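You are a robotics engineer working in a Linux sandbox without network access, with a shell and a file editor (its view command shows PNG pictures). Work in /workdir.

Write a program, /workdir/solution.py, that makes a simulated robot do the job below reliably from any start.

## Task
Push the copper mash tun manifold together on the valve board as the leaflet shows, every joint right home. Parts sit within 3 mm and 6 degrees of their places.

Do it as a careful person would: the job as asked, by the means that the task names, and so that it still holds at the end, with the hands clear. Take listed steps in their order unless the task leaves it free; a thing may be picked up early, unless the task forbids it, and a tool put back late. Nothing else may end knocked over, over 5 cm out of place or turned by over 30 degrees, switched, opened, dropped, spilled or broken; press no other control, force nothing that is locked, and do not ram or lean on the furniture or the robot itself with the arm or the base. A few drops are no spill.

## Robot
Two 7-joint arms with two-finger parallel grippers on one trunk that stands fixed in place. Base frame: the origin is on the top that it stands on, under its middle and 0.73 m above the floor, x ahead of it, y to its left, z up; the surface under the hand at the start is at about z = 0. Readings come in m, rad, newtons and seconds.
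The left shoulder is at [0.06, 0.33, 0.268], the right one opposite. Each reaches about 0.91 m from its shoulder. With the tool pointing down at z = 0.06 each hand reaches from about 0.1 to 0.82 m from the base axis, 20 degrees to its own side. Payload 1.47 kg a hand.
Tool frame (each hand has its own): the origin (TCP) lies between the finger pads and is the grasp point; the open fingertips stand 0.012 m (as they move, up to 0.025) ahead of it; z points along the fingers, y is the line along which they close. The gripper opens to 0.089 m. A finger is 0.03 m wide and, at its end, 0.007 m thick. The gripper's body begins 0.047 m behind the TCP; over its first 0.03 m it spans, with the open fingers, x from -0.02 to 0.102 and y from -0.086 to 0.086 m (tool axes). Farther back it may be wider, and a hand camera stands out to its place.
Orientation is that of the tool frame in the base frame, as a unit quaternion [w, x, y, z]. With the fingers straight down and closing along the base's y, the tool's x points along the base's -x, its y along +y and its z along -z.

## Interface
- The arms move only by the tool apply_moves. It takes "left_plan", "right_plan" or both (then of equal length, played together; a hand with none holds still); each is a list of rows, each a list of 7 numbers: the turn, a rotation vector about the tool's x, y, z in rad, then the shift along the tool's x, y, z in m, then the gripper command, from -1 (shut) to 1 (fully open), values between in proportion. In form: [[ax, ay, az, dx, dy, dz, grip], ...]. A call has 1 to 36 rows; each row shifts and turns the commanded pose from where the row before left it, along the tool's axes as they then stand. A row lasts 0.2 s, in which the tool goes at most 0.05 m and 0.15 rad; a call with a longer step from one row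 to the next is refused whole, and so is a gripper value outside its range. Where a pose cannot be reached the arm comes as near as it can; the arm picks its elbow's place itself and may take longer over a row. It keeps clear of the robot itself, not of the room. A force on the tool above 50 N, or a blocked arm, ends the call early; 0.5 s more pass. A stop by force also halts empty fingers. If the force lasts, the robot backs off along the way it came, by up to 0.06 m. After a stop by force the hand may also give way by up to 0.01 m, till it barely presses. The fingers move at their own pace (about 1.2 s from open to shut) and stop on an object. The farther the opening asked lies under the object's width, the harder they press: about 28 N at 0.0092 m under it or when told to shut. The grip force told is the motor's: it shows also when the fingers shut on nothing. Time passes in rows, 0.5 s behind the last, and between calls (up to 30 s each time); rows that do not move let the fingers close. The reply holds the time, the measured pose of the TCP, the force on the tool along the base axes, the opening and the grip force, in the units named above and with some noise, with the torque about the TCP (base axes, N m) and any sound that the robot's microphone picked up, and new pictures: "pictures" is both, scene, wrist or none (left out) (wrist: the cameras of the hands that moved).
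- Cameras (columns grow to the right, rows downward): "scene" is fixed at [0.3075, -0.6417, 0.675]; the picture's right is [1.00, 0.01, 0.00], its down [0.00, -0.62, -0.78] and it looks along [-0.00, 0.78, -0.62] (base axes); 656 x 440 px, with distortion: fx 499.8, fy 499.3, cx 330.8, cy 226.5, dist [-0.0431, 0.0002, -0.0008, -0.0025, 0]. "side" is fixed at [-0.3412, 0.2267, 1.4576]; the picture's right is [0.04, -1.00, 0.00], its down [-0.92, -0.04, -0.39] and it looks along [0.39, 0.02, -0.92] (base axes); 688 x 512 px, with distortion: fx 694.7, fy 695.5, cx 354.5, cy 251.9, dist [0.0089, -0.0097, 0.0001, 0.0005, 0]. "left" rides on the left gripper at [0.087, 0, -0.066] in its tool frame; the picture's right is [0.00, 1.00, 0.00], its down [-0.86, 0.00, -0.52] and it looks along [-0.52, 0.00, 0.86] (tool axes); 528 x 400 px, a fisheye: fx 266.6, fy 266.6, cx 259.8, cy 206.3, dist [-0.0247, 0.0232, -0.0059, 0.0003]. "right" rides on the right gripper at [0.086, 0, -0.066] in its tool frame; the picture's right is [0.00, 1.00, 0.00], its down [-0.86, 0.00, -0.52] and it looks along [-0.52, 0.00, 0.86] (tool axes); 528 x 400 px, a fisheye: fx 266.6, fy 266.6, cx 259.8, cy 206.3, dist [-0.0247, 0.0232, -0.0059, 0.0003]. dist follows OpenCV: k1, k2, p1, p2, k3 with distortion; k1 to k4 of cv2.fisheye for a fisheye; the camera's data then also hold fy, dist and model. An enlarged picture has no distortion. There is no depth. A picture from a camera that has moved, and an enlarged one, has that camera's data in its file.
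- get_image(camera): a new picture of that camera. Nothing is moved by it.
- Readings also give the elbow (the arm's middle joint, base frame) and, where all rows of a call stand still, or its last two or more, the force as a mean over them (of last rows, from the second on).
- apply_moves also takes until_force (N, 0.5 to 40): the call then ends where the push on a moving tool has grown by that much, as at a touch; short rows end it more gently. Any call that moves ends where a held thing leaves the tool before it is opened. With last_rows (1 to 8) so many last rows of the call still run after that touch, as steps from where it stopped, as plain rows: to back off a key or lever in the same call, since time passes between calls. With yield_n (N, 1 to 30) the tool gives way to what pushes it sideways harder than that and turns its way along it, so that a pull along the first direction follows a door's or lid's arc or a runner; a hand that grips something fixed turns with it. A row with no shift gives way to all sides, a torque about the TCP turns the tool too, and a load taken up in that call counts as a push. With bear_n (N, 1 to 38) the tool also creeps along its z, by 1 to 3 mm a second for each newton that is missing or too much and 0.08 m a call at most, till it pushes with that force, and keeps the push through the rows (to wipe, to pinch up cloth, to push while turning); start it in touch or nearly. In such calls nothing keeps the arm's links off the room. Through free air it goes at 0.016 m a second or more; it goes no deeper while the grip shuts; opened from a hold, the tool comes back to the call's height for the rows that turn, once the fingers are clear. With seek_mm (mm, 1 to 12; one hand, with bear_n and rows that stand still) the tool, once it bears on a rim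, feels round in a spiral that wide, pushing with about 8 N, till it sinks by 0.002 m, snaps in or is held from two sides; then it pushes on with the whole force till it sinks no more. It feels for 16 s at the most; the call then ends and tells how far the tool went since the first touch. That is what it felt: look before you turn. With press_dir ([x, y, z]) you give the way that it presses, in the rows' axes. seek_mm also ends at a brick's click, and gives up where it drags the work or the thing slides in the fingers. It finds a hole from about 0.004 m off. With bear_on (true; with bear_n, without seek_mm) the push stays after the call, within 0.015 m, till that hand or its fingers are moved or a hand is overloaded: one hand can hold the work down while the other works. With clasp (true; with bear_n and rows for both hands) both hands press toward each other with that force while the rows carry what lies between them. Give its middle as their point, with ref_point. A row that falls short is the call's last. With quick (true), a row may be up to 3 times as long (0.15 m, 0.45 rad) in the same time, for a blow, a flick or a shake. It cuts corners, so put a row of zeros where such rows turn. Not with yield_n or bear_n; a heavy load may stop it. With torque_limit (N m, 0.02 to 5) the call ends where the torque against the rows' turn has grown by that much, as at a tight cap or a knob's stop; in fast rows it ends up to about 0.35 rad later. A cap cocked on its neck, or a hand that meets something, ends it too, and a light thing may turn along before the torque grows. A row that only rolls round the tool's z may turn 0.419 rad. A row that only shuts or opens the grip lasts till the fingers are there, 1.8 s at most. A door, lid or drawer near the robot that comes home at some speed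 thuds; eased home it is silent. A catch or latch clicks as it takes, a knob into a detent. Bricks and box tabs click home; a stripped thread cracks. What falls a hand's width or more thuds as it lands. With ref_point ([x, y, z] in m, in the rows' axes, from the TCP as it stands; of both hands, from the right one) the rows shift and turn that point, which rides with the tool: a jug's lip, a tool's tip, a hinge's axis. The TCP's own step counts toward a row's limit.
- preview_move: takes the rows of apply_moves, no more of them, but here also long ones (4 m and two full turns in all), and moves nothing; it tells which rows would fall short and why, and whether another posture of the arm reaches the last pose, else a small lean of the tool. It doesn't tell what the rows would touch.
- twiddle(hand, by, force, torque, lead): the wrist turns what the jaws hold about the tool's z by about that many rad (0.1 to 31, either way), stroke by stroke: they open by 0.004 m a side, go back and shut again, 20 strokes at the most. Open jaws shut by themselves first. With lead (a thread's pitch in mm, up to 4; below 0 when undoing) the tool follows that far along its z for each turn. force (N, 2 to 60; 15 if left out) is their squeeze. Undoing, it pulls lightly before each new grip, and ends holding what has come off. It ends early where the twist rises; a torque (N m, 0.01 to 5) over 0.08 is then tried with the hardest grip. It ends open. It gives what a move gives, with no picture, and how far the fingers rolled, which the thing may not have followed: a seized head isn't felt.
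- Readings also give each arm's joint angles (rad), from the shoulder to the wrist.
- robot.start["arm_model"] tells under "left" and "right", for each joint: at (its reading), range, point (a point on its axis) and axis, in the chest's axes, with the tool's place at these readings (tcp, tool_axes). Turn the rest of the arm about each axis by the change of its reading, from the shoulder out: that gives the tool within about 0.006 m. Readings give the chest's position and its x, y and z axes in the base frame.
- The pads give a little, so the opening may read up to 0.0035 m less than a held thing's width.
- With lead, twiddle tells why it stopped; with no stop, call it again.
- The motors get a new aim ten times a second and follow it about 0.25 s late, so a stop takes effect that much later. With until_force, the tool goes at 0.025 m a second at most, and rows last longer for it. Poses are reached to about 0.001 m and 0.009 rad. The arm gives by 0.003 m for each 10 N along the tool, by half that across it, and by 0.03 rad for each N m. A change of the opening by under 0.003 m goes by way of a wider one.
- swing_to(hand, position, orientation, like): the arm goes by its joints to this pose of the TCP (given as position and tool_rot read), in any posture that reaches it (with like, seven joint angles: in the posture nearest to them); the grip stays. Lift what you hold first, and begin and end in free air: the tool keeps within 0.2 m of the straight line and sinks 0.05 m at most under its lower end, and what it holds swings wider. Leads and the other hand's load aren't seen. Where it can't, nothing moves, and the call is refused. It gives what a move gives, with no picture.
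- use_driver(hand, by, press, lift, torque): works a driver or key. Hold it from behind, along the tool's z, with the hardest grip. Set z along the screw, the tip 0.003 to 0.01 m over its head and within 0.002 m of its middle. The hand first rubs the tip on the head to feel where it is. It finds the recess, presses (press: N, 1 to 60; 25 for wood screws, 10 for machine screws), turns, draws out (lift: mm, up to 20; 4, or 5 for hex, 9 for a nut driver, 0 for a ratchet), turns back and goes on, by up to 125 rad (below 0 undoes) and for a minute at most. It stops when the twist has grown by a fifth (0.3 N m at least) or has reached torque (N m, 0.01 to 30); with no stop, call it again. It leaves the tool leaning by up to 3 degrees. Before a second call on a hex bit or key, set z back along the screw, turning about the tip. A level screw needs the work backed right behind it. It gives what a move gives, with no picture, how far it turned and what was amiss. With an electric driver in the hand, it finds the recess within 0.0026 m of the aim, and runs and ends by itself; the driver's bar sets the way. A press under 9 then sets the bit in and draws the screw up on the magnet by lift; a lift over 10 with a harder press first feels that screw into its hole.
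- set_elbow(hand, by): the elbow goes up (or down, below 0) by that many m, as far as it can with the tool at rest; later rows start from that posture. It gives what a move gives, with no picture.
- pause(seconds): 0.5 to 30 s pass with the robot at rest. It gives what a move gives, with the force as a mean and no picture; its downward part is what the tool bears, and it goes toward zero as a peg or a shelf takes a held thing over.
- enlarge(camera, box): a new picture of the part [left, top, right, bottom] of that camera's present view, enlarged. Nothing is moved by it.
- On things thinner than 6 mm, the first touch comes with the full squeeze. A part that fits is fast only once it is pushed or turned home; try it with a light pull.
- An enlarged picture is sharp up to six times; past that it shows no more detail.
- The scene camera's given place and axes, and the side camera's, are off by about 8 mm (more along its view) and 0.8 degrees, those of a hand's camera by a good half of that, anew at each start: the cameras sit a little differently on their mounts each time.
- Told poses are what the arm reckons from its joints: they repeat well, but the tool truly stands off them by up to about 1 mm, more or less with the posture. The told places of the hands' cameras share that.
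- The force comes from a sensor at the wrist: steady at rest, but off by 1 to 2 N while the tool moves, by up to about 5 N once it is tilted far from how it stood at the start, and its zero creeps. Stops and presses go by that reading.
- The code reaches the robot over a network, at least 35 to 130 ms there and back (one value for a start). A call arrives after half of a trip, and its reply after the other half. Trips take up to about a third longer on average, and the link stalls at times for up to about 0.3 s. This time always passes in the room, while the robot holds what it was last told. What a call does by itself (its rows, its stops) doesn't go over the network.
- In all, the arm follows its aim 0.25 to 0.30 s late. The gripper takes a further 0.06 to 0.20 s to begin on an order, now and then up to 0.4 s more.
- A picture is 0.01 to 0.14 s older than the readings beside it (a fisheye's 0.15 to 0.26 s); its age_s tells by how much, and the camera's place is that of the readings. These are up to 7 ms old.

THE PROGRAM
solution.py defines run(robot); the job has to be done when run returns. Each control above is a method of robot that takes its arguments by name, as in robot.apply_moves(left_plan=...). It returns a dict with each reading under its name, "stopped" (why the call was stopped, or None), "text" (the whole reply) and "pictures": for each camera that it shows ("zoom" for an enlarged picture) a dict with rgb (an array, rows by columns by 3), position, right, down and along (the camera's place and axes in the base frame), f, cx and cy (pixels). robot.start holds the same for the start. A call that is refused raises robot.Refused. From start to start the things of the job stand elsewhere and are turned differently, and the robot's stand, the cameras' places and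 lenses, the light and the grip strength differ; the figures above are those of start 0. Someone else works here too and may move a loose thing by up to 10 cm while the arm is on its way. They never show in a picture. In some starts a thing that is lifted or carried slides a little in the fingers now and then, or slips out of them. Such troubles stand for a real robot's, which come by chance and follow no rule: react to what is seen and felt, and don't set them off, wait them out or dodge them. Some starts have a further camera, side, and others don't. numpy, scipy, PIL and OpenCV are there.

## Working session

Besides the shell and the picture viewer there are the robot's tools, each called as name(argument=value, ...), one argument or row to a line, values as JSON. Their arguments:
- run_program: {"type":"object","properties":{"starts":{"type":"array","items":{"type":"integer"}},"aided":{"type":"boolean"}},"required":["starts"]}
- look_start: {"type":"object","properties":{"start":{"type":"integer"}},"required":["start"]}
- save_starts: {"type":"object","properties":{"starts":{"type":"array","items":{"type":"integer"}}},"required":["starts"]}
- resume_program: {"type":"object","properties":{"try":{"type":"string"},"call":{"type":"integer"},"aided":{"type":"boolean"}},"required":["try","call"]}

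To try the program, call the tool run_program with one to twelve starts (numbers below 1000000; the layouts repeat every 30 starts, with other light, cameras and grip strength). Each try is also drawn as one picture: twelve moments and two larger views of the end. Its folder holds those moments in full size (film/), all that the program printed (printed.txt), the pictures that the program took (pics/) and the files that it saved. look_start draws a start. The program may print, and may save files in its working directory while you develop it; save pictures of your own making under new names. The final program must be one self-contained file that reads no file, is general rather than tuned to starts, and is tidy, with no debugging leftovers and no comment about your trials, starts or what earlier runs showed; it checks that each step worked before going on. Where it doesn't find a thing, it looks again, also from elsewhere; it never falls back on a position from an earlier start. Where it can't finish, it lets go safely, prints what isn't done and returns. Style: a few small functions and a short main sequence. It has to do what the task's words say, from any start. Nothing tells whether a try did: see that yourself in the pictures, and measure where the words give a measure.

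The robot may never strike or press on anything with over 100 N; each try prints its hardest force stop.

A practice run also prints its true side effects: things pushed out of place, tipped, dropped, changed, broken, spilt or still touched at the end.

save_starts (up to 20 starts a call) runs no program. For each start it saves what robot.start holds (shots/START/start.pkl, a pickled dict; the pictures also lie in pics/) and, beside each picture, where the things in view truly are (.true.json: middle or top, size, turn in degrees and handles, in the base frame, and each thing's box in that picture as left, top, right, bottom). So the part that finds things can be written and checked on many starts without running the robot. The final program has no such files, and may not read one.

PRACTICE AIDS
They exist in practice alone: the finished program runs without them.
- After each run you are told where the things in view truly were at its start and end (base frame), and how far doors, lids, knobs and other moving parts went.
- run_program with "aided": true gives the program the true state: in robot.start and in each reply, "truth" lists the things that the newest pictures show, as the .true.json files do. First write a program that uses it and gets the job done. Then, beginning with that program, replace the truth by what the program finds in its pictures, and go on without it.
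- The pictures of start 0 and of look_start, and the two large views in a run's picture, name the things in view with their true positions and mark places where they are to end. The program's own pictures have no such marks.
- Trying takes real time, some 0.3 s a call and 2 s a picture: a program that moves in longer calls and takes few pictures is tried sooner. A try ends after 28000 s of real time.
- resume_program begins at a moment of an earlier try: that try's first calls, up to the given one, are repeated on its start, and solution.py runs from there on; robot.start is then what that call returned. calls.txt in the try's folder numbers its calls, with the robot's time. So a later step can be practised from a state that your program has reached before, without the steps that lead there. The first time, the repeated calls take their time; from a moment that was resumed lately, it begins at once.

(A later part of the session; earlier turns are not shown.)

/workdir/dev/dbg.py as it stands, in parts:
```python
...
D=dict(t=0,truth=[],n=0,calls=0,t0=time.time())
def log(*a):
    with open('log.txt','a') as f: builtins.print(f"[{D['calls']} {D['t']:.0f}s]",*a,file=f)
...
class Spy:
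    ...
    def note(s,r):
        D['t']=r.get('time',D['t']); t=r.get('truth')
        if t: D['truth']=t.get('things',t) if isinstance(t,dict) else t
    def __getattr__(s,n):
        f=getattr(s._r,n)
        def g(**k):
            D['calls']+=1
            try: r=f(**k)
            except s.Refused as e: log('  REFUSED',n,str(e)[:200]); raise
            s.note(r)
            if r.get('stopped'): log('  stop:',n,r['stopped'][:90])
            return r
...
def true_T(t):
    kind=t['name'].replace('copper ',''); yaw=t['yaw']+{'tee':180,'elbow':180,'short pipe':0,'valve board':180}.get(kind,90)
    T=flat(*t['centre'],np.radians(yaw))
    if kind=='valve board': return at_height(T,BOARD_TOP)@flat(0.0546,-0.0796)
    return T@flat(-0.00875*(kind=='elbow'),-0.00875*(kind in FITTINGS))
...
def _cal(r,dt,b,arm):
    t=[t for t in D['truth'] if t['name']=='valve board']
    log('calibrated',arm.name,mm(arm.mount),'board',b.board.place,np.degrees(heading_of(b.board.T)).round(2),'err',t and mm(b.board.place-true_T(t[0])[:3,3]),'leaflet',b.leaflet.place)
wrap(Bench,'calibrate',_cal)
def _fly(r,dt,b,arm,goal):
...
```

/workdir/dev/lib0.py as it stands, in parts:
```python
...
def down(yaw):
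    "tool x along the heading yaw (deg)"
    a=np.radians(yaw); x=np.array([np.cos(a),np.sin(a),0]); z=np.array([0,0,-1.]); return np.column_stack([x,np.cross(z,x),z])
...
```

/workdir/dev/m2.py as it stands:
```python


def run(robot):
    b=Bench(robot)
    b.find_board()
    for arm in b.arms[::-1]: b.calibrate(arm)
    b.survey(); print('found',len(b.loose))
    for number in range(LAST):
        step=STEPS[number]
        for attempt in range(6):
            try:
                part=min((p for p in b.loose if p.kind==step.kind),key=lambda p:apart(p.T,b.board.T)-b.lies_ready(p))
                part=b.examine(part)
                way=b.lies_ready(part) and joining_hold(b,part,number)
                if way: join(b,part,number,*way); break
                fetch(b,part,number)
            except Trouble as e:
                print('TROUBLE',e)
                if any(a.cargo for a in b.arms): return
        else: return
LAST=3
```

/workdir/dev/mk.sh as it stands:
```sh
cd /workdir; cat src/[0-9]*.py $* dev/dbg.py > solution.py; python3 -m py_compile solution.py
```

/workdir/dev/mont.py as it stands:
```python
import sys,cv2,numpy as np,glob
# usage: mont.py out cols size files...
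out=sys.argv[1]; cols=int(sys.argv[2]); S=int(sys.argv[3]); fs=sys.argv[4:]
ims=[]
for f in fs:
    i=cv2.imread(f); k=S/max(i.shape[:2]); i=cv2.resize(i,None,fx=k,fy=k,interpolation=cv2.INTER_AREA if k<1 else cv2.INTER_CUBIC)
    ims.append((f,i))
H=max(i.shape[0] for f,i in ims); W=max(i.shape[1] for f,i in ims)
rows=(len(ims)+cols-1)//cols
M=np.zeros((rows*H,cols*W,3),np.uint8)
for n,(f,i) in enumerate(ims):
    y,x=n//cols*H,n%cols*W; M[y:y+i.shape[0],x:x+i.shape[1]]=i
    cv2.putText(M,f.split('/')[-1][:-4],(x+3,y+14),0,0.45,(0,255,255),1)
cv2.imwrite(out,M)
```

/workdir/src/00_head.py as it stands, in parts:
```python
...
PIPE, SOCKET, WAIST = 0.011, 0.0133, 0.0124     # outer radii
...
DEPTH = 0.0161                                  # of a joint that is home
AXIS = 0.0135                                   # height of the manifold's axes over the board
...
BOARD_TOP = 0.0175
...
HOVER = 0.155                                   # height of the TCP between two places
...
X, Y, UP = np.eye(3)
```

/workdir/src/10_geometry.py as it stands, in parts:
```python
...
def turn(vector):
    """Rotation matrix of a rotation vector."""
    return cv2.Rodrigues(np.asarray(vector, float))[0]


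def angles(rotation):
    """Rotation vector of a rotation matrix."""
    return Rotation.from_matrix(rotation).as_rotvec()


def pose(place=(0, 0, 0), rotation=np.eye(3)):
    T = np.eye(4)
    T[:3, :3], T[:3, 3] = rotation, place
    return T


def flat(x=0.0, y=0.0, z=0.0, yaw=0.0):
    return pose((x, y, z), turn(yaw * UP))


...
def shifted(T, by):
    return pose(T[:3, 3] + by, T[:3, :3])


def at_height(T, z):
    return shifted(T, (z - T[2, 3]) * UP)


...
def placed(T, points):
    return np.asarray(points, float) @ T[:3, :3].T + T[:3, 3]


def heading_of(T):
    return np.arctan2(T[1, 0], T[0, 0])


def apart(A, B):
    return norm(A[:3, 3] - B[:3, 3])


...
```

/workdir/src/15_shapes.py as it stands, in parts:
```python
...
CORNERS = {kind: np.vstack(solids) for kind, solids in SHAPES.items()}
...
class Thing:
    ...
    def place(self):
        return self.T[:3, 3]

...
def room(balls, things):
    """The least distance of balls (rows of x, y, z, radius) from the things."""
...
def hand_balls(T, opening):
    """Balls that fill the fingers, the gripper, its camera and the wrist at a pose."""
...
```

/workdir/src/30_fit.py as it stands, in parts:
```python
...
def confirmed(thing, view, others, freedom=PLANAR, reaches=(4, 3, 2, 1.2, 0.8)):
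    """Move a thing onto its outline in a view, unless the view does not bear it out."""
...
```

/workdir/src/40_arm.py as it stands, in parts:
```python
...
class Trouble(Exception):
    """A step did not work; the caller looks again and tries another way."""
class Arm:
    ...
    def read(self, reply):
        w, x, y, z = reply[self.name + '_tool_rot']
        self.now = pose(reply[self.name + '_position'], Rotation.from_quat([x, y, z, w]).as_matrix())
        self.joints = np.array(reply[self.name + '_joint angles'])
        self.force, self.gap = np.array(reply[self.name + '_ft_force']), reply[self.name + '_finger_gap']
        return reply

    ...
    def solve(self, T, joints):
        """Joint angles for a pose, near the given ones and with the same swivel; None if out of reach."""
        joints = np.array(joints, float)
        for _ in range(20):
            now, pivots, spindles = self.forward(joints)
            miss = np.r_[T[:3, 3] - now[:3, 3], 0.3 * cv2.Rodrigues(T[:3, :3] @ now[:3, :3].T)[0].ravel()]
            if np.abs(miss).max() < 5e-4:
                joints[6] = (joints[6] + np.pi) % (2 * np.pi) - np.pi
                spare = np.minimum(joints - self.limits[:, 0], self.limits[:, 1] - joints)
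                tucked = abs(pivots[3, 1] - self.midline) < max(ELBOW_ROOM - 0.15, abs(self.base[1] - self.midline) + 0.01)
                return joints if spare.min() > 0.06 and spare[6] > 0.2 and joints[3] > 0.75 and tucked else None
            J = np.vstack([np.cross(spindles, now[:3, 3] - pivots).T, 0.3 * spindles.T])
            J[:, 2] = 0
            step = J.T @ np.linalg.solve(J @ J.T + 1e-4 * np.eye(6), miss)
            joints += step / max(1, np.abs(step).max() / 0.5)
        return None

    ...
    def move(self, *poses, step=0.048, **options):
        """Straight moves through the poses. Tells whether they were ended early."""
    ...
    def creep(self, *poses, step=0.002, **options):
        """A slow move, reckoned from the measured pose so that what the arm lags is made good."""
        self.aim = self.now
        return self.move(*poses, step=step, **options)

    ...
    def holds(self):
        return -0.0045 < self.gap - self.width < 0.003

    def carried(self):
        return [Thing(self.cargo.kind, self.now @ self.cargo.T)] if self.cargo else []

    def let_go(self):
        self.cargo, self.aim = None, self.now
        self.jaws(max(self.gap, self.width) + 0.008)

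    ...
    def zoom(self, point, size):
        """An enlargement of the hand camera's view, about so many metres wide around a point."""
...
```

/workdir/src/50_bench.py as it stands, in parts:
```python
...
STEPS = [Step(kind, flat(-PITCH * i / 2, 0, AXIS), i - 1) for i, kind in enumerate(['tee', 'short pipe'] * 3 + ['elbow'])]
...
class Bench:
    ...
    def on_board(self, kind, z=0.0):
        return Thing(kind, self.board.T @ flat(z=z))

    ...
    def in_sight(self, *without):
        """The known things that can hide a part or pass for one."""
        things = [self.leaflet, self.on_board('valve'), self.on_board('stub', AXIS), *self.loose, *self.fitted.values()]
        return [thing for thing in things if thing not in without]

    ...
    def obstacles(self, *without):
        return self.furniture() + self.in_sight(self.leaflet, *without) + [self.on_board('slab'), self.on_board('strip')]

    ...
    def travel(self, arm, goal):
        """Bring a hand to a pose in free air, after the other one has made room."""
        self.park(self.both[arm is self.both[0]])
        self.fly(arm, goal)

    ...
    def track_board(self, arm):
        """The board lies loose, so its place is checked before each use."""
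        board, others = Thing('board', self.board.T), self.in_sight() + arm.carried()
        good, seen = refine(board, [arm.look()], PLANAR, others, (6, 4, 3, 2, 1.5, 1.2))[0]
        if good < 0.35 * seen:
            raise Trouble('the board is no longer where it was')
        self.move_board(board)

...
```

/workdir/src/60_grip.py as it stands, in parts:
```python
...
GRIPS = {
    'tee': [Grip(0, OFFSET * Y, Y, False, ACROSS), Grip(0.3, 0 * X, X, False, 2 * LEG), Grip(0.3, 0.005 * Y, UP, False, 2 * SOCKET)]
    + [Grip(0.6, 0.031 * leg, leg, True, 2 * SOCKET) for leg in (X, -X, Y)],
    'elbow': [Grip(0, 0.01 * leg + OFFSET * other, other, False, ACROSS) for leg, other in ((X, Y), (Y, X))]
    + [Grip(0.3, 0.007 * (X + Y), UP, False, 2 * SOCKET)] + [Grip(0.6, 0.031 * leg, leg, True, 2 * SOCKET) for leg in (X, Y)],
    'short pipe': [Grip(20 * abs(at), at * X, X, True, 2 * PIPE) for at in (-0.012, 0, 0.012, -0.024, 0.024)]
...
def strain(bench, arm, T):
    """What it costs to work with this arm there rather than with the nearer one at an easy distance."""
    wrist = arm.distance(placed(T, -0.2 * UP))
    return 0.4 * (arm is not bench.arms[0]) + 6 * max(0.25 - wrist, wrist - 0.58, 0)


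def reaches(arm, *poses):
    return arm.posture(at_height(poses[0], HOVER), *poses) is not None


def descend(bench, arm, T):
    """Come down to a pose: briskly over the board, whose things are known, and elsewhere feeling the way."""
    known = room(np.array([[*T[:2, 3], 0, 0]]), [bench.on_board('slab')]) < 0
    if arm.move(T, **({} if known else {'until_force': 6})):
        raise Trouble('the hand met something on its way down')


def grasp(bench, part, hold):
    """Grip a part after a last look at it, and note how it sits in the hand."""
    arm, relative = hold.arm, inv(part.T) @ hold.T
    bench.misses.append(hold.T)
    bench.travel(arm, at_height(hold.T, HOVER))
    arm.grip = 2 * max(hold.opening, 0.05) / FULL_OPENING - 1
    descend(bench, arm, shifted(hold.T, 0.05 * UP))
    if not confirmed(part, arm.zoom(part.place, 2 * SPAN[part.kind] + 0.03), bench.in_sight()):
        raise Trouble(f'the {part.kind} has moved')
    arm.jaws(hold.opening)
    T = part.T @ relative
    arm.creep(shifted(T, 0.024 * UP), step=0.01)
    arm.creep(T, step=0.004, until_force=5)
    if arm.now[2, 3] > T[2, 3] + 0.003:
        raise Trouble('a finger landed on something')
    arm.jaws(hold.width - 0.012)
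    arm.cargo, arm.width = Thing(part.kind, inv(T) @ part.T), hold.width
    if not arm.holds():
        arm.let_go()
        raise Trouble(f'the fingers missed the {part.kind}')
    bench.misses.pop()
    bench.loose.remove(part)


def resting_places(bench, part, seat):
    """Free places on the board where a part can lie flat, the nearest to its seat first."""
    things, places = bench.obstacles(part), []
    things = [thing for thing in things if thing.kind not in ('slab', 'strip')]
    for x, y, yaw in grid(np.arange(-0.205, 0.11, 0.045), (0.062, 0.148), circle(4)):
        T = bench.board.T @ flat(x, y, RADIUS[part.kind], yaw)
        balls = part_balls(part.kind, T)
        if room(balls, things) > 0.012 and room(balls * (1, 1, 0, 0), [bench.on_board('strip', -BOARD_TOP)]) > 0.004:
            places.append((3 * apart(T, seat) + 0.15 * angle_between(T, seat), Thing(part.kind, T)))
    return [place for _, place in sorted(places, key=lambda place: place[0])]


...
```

```bash
cd /workdir && cat > src/70_join.py <<'E'


# ---------------------------------------------------------------- joining

# A joint has little play, so the part comes at it askew, hooks its leading edge and then straightens.
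# Rows: how far its nose is past the mouth (mm), how far aside (mm), how far turned (degrees).
HOOK = np.array([(-8, 3, 20), (-3.6, 3, 20), (-1.6, 2.5, 20), (-1.6, -1.4, 20), (1.6, -1.4, 12), (4.6, -0.7, 0), (8, 0, 0)])
SAG = pose((0, 0, -0.0007), turn(-0.047 * Y))       # of a short pipe that is held at one end only


def nose(kind):
    return CORNERS[kind][:, 0].max()


def mouth_of(bench, number):
    """Where the joint for a step begins, as its host truly lies; its axes are those of the step's seat."""
    step = STEPS[number]
    mouth = step.seat @ flat(nose(step.kind) - DEPTH)
    host = bench.fitted[step.host].T @ inv(STEPS[step.host].seat) if step.host >= 0 else bench.board.T
    return flat(*(host @ mouth)[:2, 3], BOARD_TOP + SOCKET - 0.0002, heading_of(bench.board.T @ mouth))


def standoff(bench, number):
    """Where a part is held while it is measured against its joint."""
    return mouth_of(bench, number) @ flat(-0.016 - nose(STEPS[number].kind), 0, 0.012)


def entry(bench, number, side):
    """The poses that take a part into its joint's mouth."""
    kind, mouth = STEPS[number].kind, mouth_of(bench, number)
    aside = side if kind.endswith('pipe') else -side
    return [mouth @ flat(past, aside * off, 0, side * yaw) @ flat(-nose(kind)) for past, off, yaw in HOOK * (1e-3, 1e-3, np.pi / 180)]


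def depth_in(bench, part, number):
    """How deep a part is in the joint of a step; 0 if it is not in it."""
    T = inv(mouth_of(bench, number)) @ part.T
    tip = placed(T, nose(part.kind) * X)
    return tip[0] if T[0, 0] > 0.93 and norm(tip[1:]) < 0.004 and 0.002 < tip[0] < DEPTH + 0.005 else 0


def joining_hold(bench, part, number, *without):
    """A grip on a part that lies on the board with which it can be put in, and the side to come from; or None."""
    seat, things, options = bench.board.T @ STEPS[number].seat, bench.obstacles(part, *without), []
    for hold in holds(bench, part, GRIPS[part.kind][:1], (0, 0.25, 0.5, -0.25)):
        relative = inv(part.T) @ hold.T
        cost = hold.cost + strain(bench, hold.arm, seat @ relative) + 1 - relative[0, 0] - 2 * min(hold.T[2, 0], 0)
        for side in (1, -1) if cost < min([option[0] for option in options], default=9) else ():
            poses = [T @ relative for T in [standoff(bench, number), *entry(bench, number, side), seat]]
            if min(room(hand_balls(T, hold.opening), things) for T in poses) > 0.0015 and reaches(hold.arm, *poses):
                options.append((cost, hold, side))
                break
    return options[-1][1:] if options else None


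def line_up(bench, arm, number):
    """Hold the cargo before its joint and measure both in one picture."""
    step = STEPS[number]
    arm.creep(standoff(bench, number) @ inv(arm.cargo.T), step=0.01)
    bench.track_board(arm)
    view, part = arm.zoom(mouth_of(bench, number)[:3, 3], 0.13), arm.carried()[0]
    if not confirmed(part, view, bench.in_sight()) or apart(part.T, arm.carried()[0].T) > 0.002:
        raise Trouble(f'the {part.kind} has slipped in the fingers')
    host = bench.fitted.get(step.host) or bench.on_board('stub', AXIS)
    if not confirmed(host, view, bench.in_sight() + [part], reaches=(3, 2, 1.2, 0.8)):
        raise Trouble('the joint is not where it should be')


def hook_in(bench, arm, number, side):
    """Feel the cargo into its joint. Where it catches, back out the same way and tell so."""
    path = [T @ inv(arm.cargo.T) for T in entry(bench, number, side)]
    arm.creep(shifted(path[0], 0.004 * UP), step=0.004)
    arm.creep(path[0])
    if not arm.creep(*path[1:], step=0.0012, until_force=10):
        return True
    reached = min(range(len(path)), key=lambda i: apart(path[i], arm.now))
    arm.move(*path[max(reached - 1, 0)::-1], step=0.002)
    return False


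def push_home(bench, arm, number):
    """Push the cargo along its seat's line to the stop, let go, and measure how it lies."""
    kind, seat = STEPS[number].kind, bench.board.T @ STEPS[number].seat
    mouth = mouth_of(bench, number)
    along = (inv(seat) @ mouth)[0, 3] + DEPTH - nose(kind)
    goal = at_height(seat @ flat(max(along, 0) + 0.001), mouth[2, 3])
    arm.creep(goal @ inv(arm.cargo.T), step=0.001, until_force=4)
    part = arm.carried()[0]
    part.T = flat(*part.place[:2], BOARD_TOP + AXIS, heading_of(part.T)) @ (SAG if kind == 'short pipe' else flat())
    bench.loose.append(part)
    arm.let_go()
    arm.move(shifted(arm.aim, 0.05 * UP))
    bench.track_board(arm)
    view = arm.zoom(mouth[:3, 3], 0.14)
    if STEPS[number].host >= 0:
        confirmed(bench.fitted[STEPS[number].host], view, bench.in_sight())
    if not confirmed(part, view, bench.in_sight()) or not depth_in(bench, part, number):
        raise Trouble(f'the {kind} did not go in')
    bench.fitted[number] = bench.loose.pop()


def join(bench, part, number, hold, side):
    """Take a part from the board and push it onto its joint."""
    arm = hold.arm
    grasp(bench, part, hold)
    lift(arm)
    bench.travel(arm, at_height(standoff(bench, number) @ inv(arm.cargo.T), HOVER))
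    bench.track_board(arm)
    descend(bench, arm, shifted(standoff(bench, number) @ inv(arm.cargo.T), 0.01 * UP))
    for _ in range(2):
        line_up(bench, arm, number)
        if hook_in(bench, arm, number, side):
            return push_home(bench, arm, number)
    raise Trouble(f'the {part.kind} catches on the rim')
E
python3 - <<'E'
p='/workdir/src/60_grip.py'; s=open(p).read()
s=s.replace("""    arm.cargo, arm.width = Thing(part.kind, inv(T) @ part.T), hold.width
""","""    off = inv(T) @ arm.now       # the jaws centre the part between them; the rest of the arm's error stays
    off = pose(off[:3, 3] * (1, 0, 1), turn(angles(off[:3, :3]) * Y))
    arm.cargo, arm.width = Thing(part.kind, inv(relative @ off)), hold.width
""")
s=s.replace("""def resting_places(""",'''def lift(arm):
    """Raise the cargo, unless something holds it down."""
    arm.aim = arm.now
    if arm.move(shifted(arm.now, 0.02 * UP), step=0.005, until_force=4) or arm.move(at_height(arm.aim, HOVER)):
        raise Trouble(f'the {arm.cargo.kind} does not come up with the hand')


def resting_places(''')
s=s.replace("""                    grasp(bench, part, hold)
""","""                    grasp(bench, part, hold)
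                    lift(hold.arm)
""")
open(p,'w').write(s)
p='/workdir/src/40_arm.py'; s=open(p).read()
s=s.replace("spare.min() > 0.06","spare.min() > 0.09")
open(p,'w').write(s)
p='/workdir/dev/dbg.py'; s=open(p).read()
s=s.replace("""    t=[t for t in D['truth'] if t['name']=='valve board']
    if t: D['board']=true_T(t[0])
""","")
s=s.replace("""        if t: D['truth']=t.get('things',t) if isinstance(t,dict) else t
""","""        if t: D['truth']=t.get('things',t) if isinstance(t,dict) else t
        for t in D['truth']:
            if t['name']=='valve board': D['board']=true_T(t)
""")
s=s.replace("if r.get('stopped'): log('  stop:',n,r['stopped'][:90])","if r.get('stopped'): log('  stop:',r['stopped'].replace('apply_moves stopped','').replace('the force on the tool changed by as much as was asked','FORCE').split(';')[0][:110])")
open(p,'w').write(s)
E
sed -i 's/^LAST=3/LAST=15/' dev/m2.py; sh dev/mk.sh dev/m2.py
```

```text
(no output)
```

run_program(
  starts=[0,8,9],
  aided=true,
)

```text
start 0: the program ran to its end; ended at 941 s after 743 calls; force stops 0; side effects: none; picture: runs/020_start0/film.png
truly, at the start (base frame, m): valve board middle [0.346, 0.245, 0.028], turned -90.0 degrees; drilled pipe middle [0.402, 0.748, 0.011], turned 76.0 degrees; stop end middle [0.515, 0.548, 0.014], turned -62.0 degrees; drilled pipe middle [0.388, 0.605, 0.02], turned -90.0 degrees; stop end middle [0.133, 0.502, 0.014], turned -32.0 degrees; drilled pipe middle [0.388, 0.553, 0.02], turned -90.0 degrees; stop end middle [0.25, 0.733, 0.014], turned 50.0 degrees; drilled pipe middle [0.173, 0.55, 0.011], turned 167.0 degrees; stop end middle [0.204, 0.661, 0.014], turned 33.0 degrees; copper tee middle [0.347, 0.012, 0.023], turned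 -173.0 degrees; short pipe middle [0.374, -0.128, 0.02], turned 80.0 degrees; copper tee middle [0.144, -0.183, 0.014], turned 18.0 degrees; short pipe middle [0.124, 0.176, 0.011], turned 151.0 degrees; copper tee middle [0.143, 0.03, 0.014], turned -76.0 degrees; short pipe middle [0.51, -0.086, 0.011], turned -7.0 degrees; copper elbow middle [0.346, -0.208, 0.017], turned -125.0 degrees
truly, at the end (base frame, m): valve board middle [0.346, 0.245, 0.028], turned -90.0 degrees; drilled pipe middle [0.402, 0.748, 0.011], turned 76.0 degrees; stop end middle [0.515, 0.548, 0.014], turned -62.0 degrees; drilled pipe middle [0.388, 0.605, 0.02], turned -90.0 degrees; stop end middle [0.133, 0.502, 0.014], turned -32.0 degrees; drilled pipe middle [0.388, 0.553, 0.02], turned -90.0 degrees; stop end middle [0.25, 0.733, 0.014], turned 50.0 degrees; drilled pipe middle [0.173, 0.55, 0.011], turned 167.0 degrees; stop end middle [0.204, 0.661, 0.014], turned 33.0 degrees; copper tee middle [0.418, 0.3, 0.031], turned -90.0 degrees; short pipe middle [0.426, 0.113, 0.029], turned 90.0 degrees; copper tee middle [0.417, 0.152, 0.031], turned -90.0 degrees; short pipe middle [0.426, 0.263, 0.03], turned 90.0 degrees; copper tee middle [0.417, 0.226, 0.031], turned -90.0 degrees; short pipe middle [0.426, 0.189, 0.03], turned -90.0 degrees; copper elbow middle [0.358, 0.14, 0.033], turned 27.0 degrees

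start 8: the program ran to its end; ended at 244 s after 195 calls; force stops 0; side effects: none; picture: runs/020_start8/film.png
truly, at the start (base frame, m): valve board middle [0.355, -0.27, 0.028], turned 89.0 degrees; drilled pipe middle [0.408, 0.219, 0.017], turned 0.0 degrees; stop end middle [0.499, 0.142, 0.014], turned 33.0 degrees; drilled pipe middle [0.388, 0.105, 0.02], turned -90.0 degrees; stop end middle [0.173, 0.231, 0.014], turned -9.0 degrees; drilled pipe middle [0.14, -0.014, 0.011], turned 139.0 degrees; stop end middle [0.304, 0.065, 0.023], turned -113.0 degrees; drilled pipe middle [0.368, -0.062, 0.011], turned -91.0 degrees; stop end middle [0.521, -0.008, 0.014], turned -87.0 degrees; copper tee middle [0.137, -0.237, 0.014], turned -128.0 degrees; short pipe middle [0.391, -0.555, 0.02], turned 161.0 degrees; copper tee middle [0.515, -0.674, 0.014], turned 92.0 degrees; short pipe middle [0.518, -0.549, 0.011], turned -163.0 degrees; copper tee middle [0.063, -0.436, 0.014], turned 21.0 degrees; short pipe middle [0.349, -0.643, 0.02], turned 73.0 degrees; copper elbow middle [0.117, -0.601, 0.014], turned 50.0 degrees
truly, at the end (base frame, m): valve board middle [0.355, -0.27, 0.028], turned 89.0 degrees; drilled pipe middle [0.408, 0.219, 0.017], turned 0.0 degrees; stop end middle [0.499, 0.142, 0.014], turned 33.0 degrees; drilled pipe middle [0.388, 0.105, 0.02], turned -90.0 degrees; stop end middle [0.173, 0.231, 0.014], turned -9.0 degrees; drilled pipe middle [0.14, -0.014, 0.011], turned 139.0 degrees; stop end middle [0.304, 0.065, 0.023], turned -113.0 degrees; drilled pipe middle [0.368, -0.062, 0.011], turned -91.0 degrees; stop end middle [0.521, -0.008, 0.014], turned -87.0 degrees; copper tee middle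 [0.283, -0.324, 0.031], turned 89.0 degrees; short pipe middle [0.275, -0.286, 0.029], turned 89.0 degrees; copper tee middle [0.515, -0.674, 0.014], turned 92.0 degrees; short pipe middle [0.518, -0.549, 0.011], turned -163.0 degrees; copper tee middle [0.063, -0.436, 0.014], turned 21.0 degrees; short pipe middle [0.347, -0.642, 0.02], turned 73.0 degrees; copper elbow middle [0.117, -0.601, 0.014], turned 50.0 degrees

start 9: the program ran to its end; ended at 506 s after 366 calls; force stops 0; side effects: manifold tee1 is still touched; picture: runs/020_start9/film.png
truly, at the start (base frame, m): valve board middle [0.337, 0.054, 0.028], turned -90.0 degrees; drilled pipe middle [0.425, 0.552, 0.011], turned 63.0 degrees; stop end middle [0.308, 0.337, 0.023], turned -94.0 degrees; drilled pipe middle [0.388, 0.405, 0.02], turned -90.0 degrees; stop end middle [0.059, 0.254, 0.014], turned 166.0 degrees; drilled pipe middle [0.114, 0.514, 0.011], turned 26.0 degrees; stop end middle [0.357, 0.461, 0.023], turned 70.0 degrees; drilled pipe middle [0.457, 0.355, 0.02], turned 97.0 degrees; stop end middle [0.067, 0.086, 0.014], turned -46.0 degrees; copper tee middle [0.351, -0.367, 0.023], turned -142.0 degrees; short pipe middle [0.129, 0.017, 0.011], turned 64.0 degrees; copper tee middle [0.241, -0.397, 0.014], turned 0.0 degrees; short pipe middle [0.453, -0.182, 0.02], turned 90.0 degrees; copper tee middle [0.514, -0.277, 0.014], turned 76.0 degrees; short pipe middle [0.079, -0.121, 0.011], turned 27.0 degrees; copper elbow middle [0.316, -0.193, 0.023], turned -41.0 degrees
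truly, at the end (base frame, m): valve board middle [0.337, 0.054, 0.028], turned -90.0 degrees; drilled pipe middle [0.425, 0.552, 0.011], turned 63.0 degrees; stop end middle [0.308, 0.337, 0.023], turned -94.0 degrees; drilled pipe middle [0.388, 0.405, 0.02], turned -90.0 degrees; stop end middle [0.059, 0.254, 0.014], turned 166.0 degrees; drilled pipe middle [0.114, 0.514, 0.011], turned 26.0 degrees; stop end middle [0.357, 0.461, 0.023], turned 70.0 degrees; drilled pipe middle [0.457, 0.355, 0.02], turned 97.0 degrees; stop end middle [0.067, 0.086, 0.014], turned -46.0 degrees; copper tee middle [0.409, 0.035, 0.031], turned -90.0 degrees; short pipe middle [0.418, -0.003, 0.029], turned 90.0 degrees; copper tee middle [0.353, -0.051, 0.032], turned -90.0 degrees; short pipe middle [0.417, 0.072, 0.03], turned -90.0 degrees; copper tee middle [0.408, 0.109, 0.031], turned -90.0 degrees; short pipe middle [0.079, -0.121, 0.011], turned 27.0 degrees; copper elbow middle [0.313, -0.196, 0.023], turned -40.0 degrees
```

```bash
cd /workdir; for s in 0 8 9; do echo == $s; grep -E "TROUBLE|JOINED|Trace|Error|REFUSED|found|END|differs|line " runs/020_start$s/log.txt | cut -c1-260; done
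```

```text
== 0
[67 91s] found 15
[122 169s] JOINED 0 left 1 0:[-2.9 -0.9]T[-2.6 -1.1  0. ]0
[179 244s] JOINED 1 left 1 0:[ 1.2 -0.7]T[ 0.4 -1.1  0. ]0 1:[ 1.2 -0.7]T[ 0.9 -0.4 -1. ]0
[236 318s] JOINED 2 left 1 0:[ 1.2 -0.7]T[ 0.4 -1.1  0. ]0 1:[ 0.1 -0.6]T[ 0.9 -1.4 -1. ]0 2:[ 1.6 -1.5]T[ 1.4 -1.1  0. ]0
[292 396s] JOINED 3 left 1 0:[ 1.2 -0.7]T[ 0.4 -1.1  0. ]0 1:[ 0.1 -0.6]T[ 0.9 -0.4 -1. ]0 2:[ 1.  -0.5]T[ 1.4 -0.1  0. ]0 3:[ 1.5 -0.1]T[ 0.9 -0.4 -2. ]-1
[294 397s]   REFUSED swing_to it found no way there; nothing moved
[296 399s]   REFUSED swing_to it found no way there; nothing moved
[298 401s]   REFUSED swing_to it found no way there; nothing moved
[300 404s]   REFUSED swing_to it found no way there; nothing moved
[302 406s]   REFUSED swing_to it found no way there; nothing moved
[304 407s]   REFUSED swing_to it found no way there; nothing moved
[306 409s]   REFUSED swing_to it found no way there; nothing moved
[308 411s]   REFUSED swing_to it found no way there; nothing moved
[310 413s]   REFUSED swing_to it found no way there; nothing moved
[312 414s]   REFUSED swing_to it found no way there; nothing moved
[315 419s]   REFUSED swing_to it found no way there; nothing moved
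[316 419s]   REFUSED swing_to it found no way there; nothing moved
[318 421s]   REFUSED swing_to it found no way there; nothing moved
[320 423s]   REFUSED swing_to it found no way there; nothing moved
[322 424s]   REFUSED swing_to it found no way there; nothing moved
[324 424s]   REFUSED swing_to it found no way there; nothing moved
[326 425s]   REFUSED swing_to it found no way there; nothing moved
[328 427s]   REFUSED swing_to it found no way there; nothing moved
[330 427s]   REFUSED swing_to it found no way there; nothing moved
[332 428s]   REFUSED swing_to it found no way there; nothing moved
[334 429s]   REFUSED swing_to it found no way there; nothing moved
[337 431s]   REFUSED swing_to it found no way there; nothing moved
[338 431s]   REFUSED swing_to it found no way there; nothing moved
[340 432s]   REFUSED swing_to it found no way there; nothing moved
[342 434s]   REFUSED swing_to it found no way there; nothing moved
[344 436s]   REFUSED swing_to it found no way there; nothing moved
[346 437s]   REFUSED swing_to it found no way there; nothing moved
[348 438s]   REFUSED swing_to it found no way there; nothing moved
[350 440s]   REFUSED swing_to it found no way there; nothing moved
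[352 441s]   REFUSED swing_to it found no way there; nothing moved
[354 443s]   REFUSED swing_to it found no way there; nothing moved
[356 444s]   REFUSED swing_to it found no way there; nothing moved
[359 447s]   REFUSED swing_to it found no way there; nothing moved
[360 447s]   REFUSED swing_to it found no way there; nothing moved
[362 448s]   REFUSED swing_to it found no way there; nothing moved
[364 451s]   REFUSED swing_to it found no way there; nothing moved
[366 452s]   REFUSED swing_to it found no way there; nothing moved
[368 453s]   REFUSED swing_to it found no way there; nothing moved
[370 454s]   REFUSED swing_to it found no way there; nothing moved
[372 455s]   REFUSED swing_to it found no way there; nothing moved
[374 456s]   REFUSED swing_to it found no way there; nothing moved
[376 457s]   REFUSED swing_to it found no way there; nothing moved
[378 458s]   REFUSED swing_to it found no way there; nothing moved
[381 462s]   REFUSED swing_to it found no way there; nothing moved
[389 473s]   REFUSED swing_to it found no way there; nothing moved
[391 481s]   REFUSED swing_to it found no way there; nothing moved
[393 488s]   REFUSED swing_to it found no way there; nothing moved
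[395 493s]   REFUSED swing_to it found no way there; nothing moved
[397 498s]   REFUSED swing_to it found no way there; nothing moved
[399 504s]   REFUSED swing_to it found no way there; nothing moved
[401 509s]   REFUSED swing_to it found no way there; nothing moved
[403 514s]   REFUSED swing_to it found no way there; nothing moved
[405 520s]   REFUSED swing_to it found no way there; nothing moved
[407 525s]   REFUSED swing_to it found no way there; nothing moved
[410 535s]   REFUSED swing_to it found no way there; nothing moved
[410 535s] TROUBLE the left hand cannot get there
[411 535s]   REFUSED swing_to it found no way there; nothing moved
[413 536s]   REFUSED swing_to it found no way there; nothing moved
[415 538s]   REFUSED swing_to it found no way there; nothing moved
[417 539s]   REFUSED swing_to it found no way there; nothing moved
[419 540s]   REFUSED swing_to it found no way there; nothing moved
[421 541s]   REFUSED swing_to it found no way there; nothing moved
[423 542s]   REFUSED swing_to it found no way there; nothing moved
[425 543s]   REFUSED swing_to it found no way there; nothing moved
[427 544s]   REFUSED swing_to it found no way there; nothing moved
[429 546s]   REFUSED swing_to it found no way there; nothing moved
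[432 548s]   REFUSED swing_to it found no way there; nothing moved
[433 548s]   REFUSED swing_to it found no way there; nothing moved
[435 549s]   REFUSED swing_to it found no way there; nothing moved
[437 550s]   REFUSED swing_to it found no way there; nothing moved
[439 551s]   REFUSED swing_to it found no way there; nothing moved
[441 552s]   REFUSED swing_to it found no way there; nothing moved
[443 553s]   REFUSED swing_to it found no way there; nothing moved
[445 554s]   REFUSED swing_to it found no way there; nothing moved
[447 555s]   REFUSED swing_to it found no way there; nothing moved
[449 556s]   REFUSED swing_to it found no way there; nothing moved
[451 557s]   REFUSED swing_to it found no way there; nothing moved
[454 559s]   REFUSED swing_to it found no way there; nothing moved
[462 569s]   REFUSED swing_to it found no way there; nothing moved
[464 570s]   REFUSED swing_to it found no way there; nothing moved
[466 572s]   REFUSED swing_to it found no way there; nothing moved
[468 573s]   REFUSED swing_to it found no way there; nothing moved
[468 573s] TROUBLE the left hand cannot get there
[524 648s] JOINED 4 left 1 0:[ 1.2 -0.7]T[ 0.4 -1.1  0. ]0 1:[ 0.1 -0.6]T[ 0.9 -0.4 -1. ]0 2:[ 1.  -0.5]T[ 1.4 -0.1  0. ]0 3:[1.1 0.2]T[ 1.9 -0.4 -1. ]0 4:[1.3 0.1]T[ 2.4 -0.1  0. ]0
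[535 665s] TROUBLE the short pipe has moved
[546 673s] TROUBLE the short pipe is no longer where it was
[602 744s] JOINED 5 left 1 0:[ 1.2 -0.7]T[ 0.4 -1.1  0. ]0 1:[ 0.1 -0.6]T[ 0.9 -0.4 -1. ]0 2:[ 1.  -0.5]T[ 1.4 -0.1  0. ]0 3:[1.1 0.2]T[ 1.9 -0.4 -1. ]0 4:[ 1.7 -0.4]T[ 2.4 -0.1  0. ]0 5:[ 1.9 -0.8]T[ 0.9 -0.4 -2. ]0
[743 941s] END real 1057 cpu 61
== 8
[68 80s] found 15
[124 152s] JOINED 0 right -1 0:[ 0.5 -0.6]T[ 0.7 -1.2  0. ]0
[181 221s] JOINED 1 right -1 0:[-3.7 -0.2]T[ 0.6 -0.2  0. ]0 1:[-3.4  0.2]T[ 0.3 -0.1 -2. ]0
[195 244s] TROUBLE a finger landed on something
[195 244s] TROUBLE no camera gets near enough
[195 244s] TROUBLE no camera gets near enough
[195 244s] TROUBLE no camera gets near enough
[195 244s] TROUBLE no camera gets near enough
[195 244s] TROUBLE no camera gets near enough
[195 244s] END real 316 cpu 23
== 9
[93 134s] found 16
[150 211s] JOINED 0 left 1 0:[ 0.6 -0.6]T[ 0.4 -0.1  0. ]0
[209 292s] JOINED 1 left 1 0:[ 1.  -0.7]T[ 0.4 -1.1  0. ]0 1:[ 1.4 -1. ]T[-0.1 -0.4 -2. ]0
[268 376s] JOINED 2 left 1 0:[ 1.  -0.7]T[ 0.4 -0.1  0. ]0 1:[ 1.1 -0.7]T[ 0.9 -0.4 -1. ]0 2:[ 1.  -0.8]T[ 1.4 -0.1  0. ]0
[325 449s] JOINED 3 left 1 0:[ 1.  -0.7]T[ 0.4 -0.1  0. ]0 1:[ 1.1 -0.7]T[ 0.9 -0.4 -1. ]0 2:[ 1.  -0.7]T[ 1.4 -1.1  0. ]0 3:[ 1.1 -0.7]T[ 0.9 -1.4 -2. ]0
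[366 506s] TROUBLE the tee does not come up with the hand
[366 506s] END real 612 cpu 37
```

```bash
cd /workdir && f(){ awk -v a=$2 -v b=$3 '{n=substr($1,2)+0} n>=a&&n<=b' runs/020_start$1/log.txt | grep -v REFUSED | cut -c1-190; }; echo 0; f 0 265 292 | grep -E "creep|stop"; f 0 293 480; f 0 530 547; f 0 603 743 | grep -v "board err"; echo 8; f 8 170 195; echo 9; f 9 350 366
```

```text
0
[280 380s]     creep miss [ 0.2 -0.9 -0. ] F [-0.3  0.2  0.7]
[284 383s]     creep miss [-0.6 -0.2  0.3] F [-0.6  0.7 -0.1]
[285 384s]     creep miss [ 0.5  0.2 -0.7] F [-0.4 -0.1 -0.4]
[286 390s]     creep miss [-0.1  0.3 -0.2] F [-0.2  0.3 -0.2]
[287 392s]   stop: stopped in row 10 (left hand): FORCE
[287 392s]     creep miss [-0.9 -0.7 -0.5] F [-1.5  0.6 -1.2]
[388 473s]   recognise2 0.7s tee [ 0.1421 -0.174   0.0142] yaw -161 tilt 0.6 q 0.92 | copper tee err [0.9 0.8 0.1] dyaw 0.7 ttilt 0
[410 535s] TROUBLE the left hand cannot get there
[460 564s]   recognise2 0.6s tee [ 0.1407 -0.1748  0.0138] yaw -162 tilt 1.0 q 0.85 | copper tee err [-0.6 -0.1 -0.1] dyaw 0.2 ttilt 0
[468 573s] TROUBLE the left hand cannot get there
[474 578s]   recognise2 0.7s tee [ 0.1423 -0.1735  0.0139] yaw -161 tilt 0.3 q 0.94 | copper tee err [ 1.1  1.2 -0.2] dyaw 0.6 ttilt 0
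[479 590s]   confirmed True tee 234/254 | copper tee err [-0.5  1.4 -0.2] dyaw 0.6 ttilt 0
[531 655s]   recognise2 0.5s short pipe [ 0.3749 -0.1288  0.0203] yaw 80 tilt 2.0 q 0.90 | short pipe err [ 0.9 -0.8  0.3] dyaw -0.1 ttilt 11
[535 665s]   confirmed False short pipe 0/160 | short pipe err [-57.1 -19.8   0.3] dyaw 99.9 ttilt 37
[535 665s] TROUBLE the short pipe has moved
[546 673s]   recognise1 0.3s short pipe [ 0.4323 -0.1081  0.0194] yaw -20 tilt 2.5 q 0.92 | short pipe err [ 0.3  0.9 -0.6] dyaw -0.1 ttilt 37
[546 673s] TROUBLE the short pipe is no longer where it was
[609 750s]   recognise2 2.7s elbow [ 0.3375 -0.2088  0.0079] yaw -54 tilt 46.2 q 0.84 | copper elbow err [ 0.2 -1.3 -0.3] dyaw -109.1 ttilt 132
[613 763s]   confirmed True elbow 179/211 | copper elbow err [-0.1  1.5 -0.3] dyaw -111.0 ttilt 132
[625 782s]   stop: stopped in row 13 (left hand): FORCE
[627 784s] FETCHED 0.7s elbow [-0.2048  0.0623  0.0222]
[633 789s]   recognise2 2.5s elbow [0.3678 0.1045 0.0261] yaw -119 tilt 39.3 q 0.88 | copper elbow err [0.6 0.6 1. ] dyaw -105.2 ttilt 138
[637 800s]   confirmed True elbow 186/203 | copper elbow err [ 0.4 -0.5  1. ] dyaw -106.1 ttilt 138
[649 816s]   stop: stopped in row 12 (left hand): FORCE
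[651 818s] FETCHED 0.7s elbow [-0.2055  0.1487  0.0211]
[657 822s]   recognise2 2.5s elbow [0.2767 0.1033 0.0251] yaw -168 tilt 42.5 q 0.89 | copper elbow err [-0.1  0.   0.5] dyaw -105.9 ttilt 138
[661 829s]   confirmed True elbow 194/208 | copper elbow err [ 0.3 -0.1  0.5] dyaw -106.5 ttilt 138
[672 845s]   stop: stopped in row 12 (left hand): FORCE
[674 847s] FETCHED 0.6s elbow [-0.2057  0.0626  0.0219]
[680 852s]   recognise2 2.6s elbow [0.3559 0.0924 0.026 ] yaw -77 tilt 38.5 q 0.87 | copper elbow err [ 0.8 -0.6  0.6] dyaw -105.2 ttilt 138
[684 858s]   confirmed True elbow 183/209 | copper elbow err [ 0.9 -0.2  0.6] dyaw -105.8 ttilt 138
[695 874s]   stop: stopped in row 13 (left hand): FORCE
[697 876s] FETCHED 0.6s elbow [-0.2035  0.0626  0.0206]
[703 881s]   recognise2 2.6s elbow [0.3579 0.095  0.0255] yaw -80 tilt 41.8 q 0.91 | copper elbow err [ 0.2 -1.   0.7] dyaw -105.6 ttilt 138
[707 887s]   confirmed True elbow 192/211 | copper elbow err [ 0.4 -0.8  0.7] dyaw -105.8 ttilt 138
[718 904s]   stop: stopped in row 13 (left hand): FORCE
[720 906s] FETCHED 0.6s elbow [-0.2053  0.0623  0.0215]
[726 912s]   recognise2 3.1s elbow [0.3548 0.0912 0.0253] yaw -71 tilt 31.8 q 0.74 | copper elbow err [ 0.9 -1.3 -1.5] dyaw -101.8 ttilt 138
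[730 919s]   confirmed True elbow 162/210 | copper elbow err [ 2.2 -1.  -1.5] dyaw -105.2 ttilt 138
[741 939s]   stop: stopped in row 11 (left hand): FORCE
[743 941s] FETCHED 0.7s elbow [-0.1599  0.0614  0.0186]
[743 941s] END real 1057 cpu 61
8
[171 206s]   board err [ 0.9 -0.7] 0.15 z 0.062
[172 206s]   confirmed True short pipe 71/91 | short pipe err [0.1 0.3 1.2] dyaw 178.3 ttilt 11
[172 206s]   confirmed True tee 203/246 | copper tee err [-0.1  0.9 -0. ] dyaw 0.2 ttilt 0
[173 208s]     creep miss [-0.1 -0.1  0.3] F [-0.3  0.2  0.1]
[174 209s]     creep miss [-0.2 -0.1  0. ] F [0.2 0.2 0. ]
[175 214s]     creep miss [ 1.1  0.2 -0. ] F [-0.   0.3  0.2]
[176 218s]   stop: stopped in row 10 (right hand): FORCE
[176 218s]     creep miss [-1.5 -0.4 -0.6] F [-1.   0.1  0.2]
[180 221s]   board err [ 3.6 -1.2] 0.12 z 0.101
[181 221s]   confirmed True tee 197/236 | copper tee err [-1.2  0.7 -0. ] dyaw 0.1 ttilt 0
[181 221s]   confirmed True short pipe 82/88 | short pipe err [-1.   0.1  1.3] dyaw 179.8 ttilt 12
[181 221s] JOINED 1 right -1 0:[-3.7 -0.2]T[ 0.6 -0.2  0. ]0 1:[-3.4  0.2]T[ 0.3 -0.1 -2. ]0
[188 231s]   recognise2 0.7s tee [ 0.0589 -0.4279  0.0137] yaw -159 tilt 0.2 q 0.89 | copper tee err [-1.  -0.1 -0.3] dyaw -0.5 ttilt 0
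[192 241s]   confirmed True tee 211/236 | copper tee err [-1.2  1.9 -0.3] dyaw -0.6 ttilt 0
[195 244s] TROUBLE a finger landed on something
[195 244s] TROUBLE no camera gets near enough
[195 244s] TROUBLE no camera gets near enough
[195 244s] TROUBLE no camera gets near enough
[195 244s] TROUBLE no camera gets near enough
[195 244s] TROUBLE no camera gets near enough
[195 244s] END real 316 cpu 23
9
[350 485s] FETCHED 0.7s tee [-0.1579  0.0616  0.0166]
[357 493s]   recognise2 0.8s tee [ 0.3552 -0.0509  0.0306] yaw 90 tilt 0.6 q 0.93 | copper tee err [-0.5  0.1 -0.4] dyaw -0.1 ttilt 0
[361 498s]   confirmed True tee 241/259 | copper tee err [ 0.8 -0.3 -0.2] dyaw 0.0 ttilt 0
[366 506s]   stop: stopped in row 4 (left hand): FORCE
[366 506s] TROUBLE the tee does not come up with the hand
[366 506s] END real 612 cpu 37
```

```bash
cd /workdir
ls runs/020_start0/pics | grep png | awk -F_ '$1>=680' | head -30 | tr '\n' ' '; awk '{n=substr($1,2)+0} n>=112&&n<=122' runs/020_start0/log.txt | cut -c1-150; ls runs/020_start0/film; python3 dev/mont.py /tmp/m.png 4 400 runs/020_start0/dbg/0609* runs/020_start0/dbg/0613* runs/020_start0/dbg/0633* runs/020_start0/dbg/0637* runs/020_start0/film/10* runs/020_start0/film/09* runs/020_start8/film/11* runs/020_start8/dbg/0192*
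```

```text
682_zoom.png 685_zoom.png 689_zoom.png 700_left.png 707_zoom.png 710_zoom.png 714_zoom.png 723_left.png 731_zoom.png 734_zoom.png 738_zoom.png 747_left.png 754_zoom.png 757_zoom.png 761_zoom.png 771_left.png 778_zoom.png 781_zoom.png 785_zoom.png 794_left.png [112 154s]   board err [ 0.8 -0.7] 0.02 z 0.058
[113 154s]   confirmed True tee 112/140 | copper tee err [ 0.8 -1.3  0.1] dyaw -0.3 ttilt 0
[113 154s]   confirmed True stub 55/76 
[114 156s]     creep miss [-0.2 -0.  -0.1] F [0.1 0.6 0.7]
[115 157s]     creep miss [0.6 0.1 0. ] F [-0.2  0.5 -0.4]
[116 163s]     creep miss [-1.1 -0.1  0.1] F [-1.1 -2.  -0.9]
[117 165s]   stop: stopped in row 7 (left hand): FORCE
[117 165s]     creep miss [-5.1 -0.2  0.1] F [-0.1 -0.3  0.1]
[121 169s]   board err [-0.4 -0.6] -0.04 z 0.095
[122 169s]   confirmed True tee 214/230 | copper tee err [ 0.4 -0.8 -0. ] dyaw 0.2 ttilt 0
[122 169s] JOINED 0 left 1 0:[-2.9 -0.9]T[-2.6 -1.1  0. ]0
00_0s.png
01_41s.png
02_78s.png
03_114s.png
04_165s.png
05_232s.png
06_323s.png
07_446s.png
08_619s.png
09_724s.png
10_845s.png
11_941s.png
```

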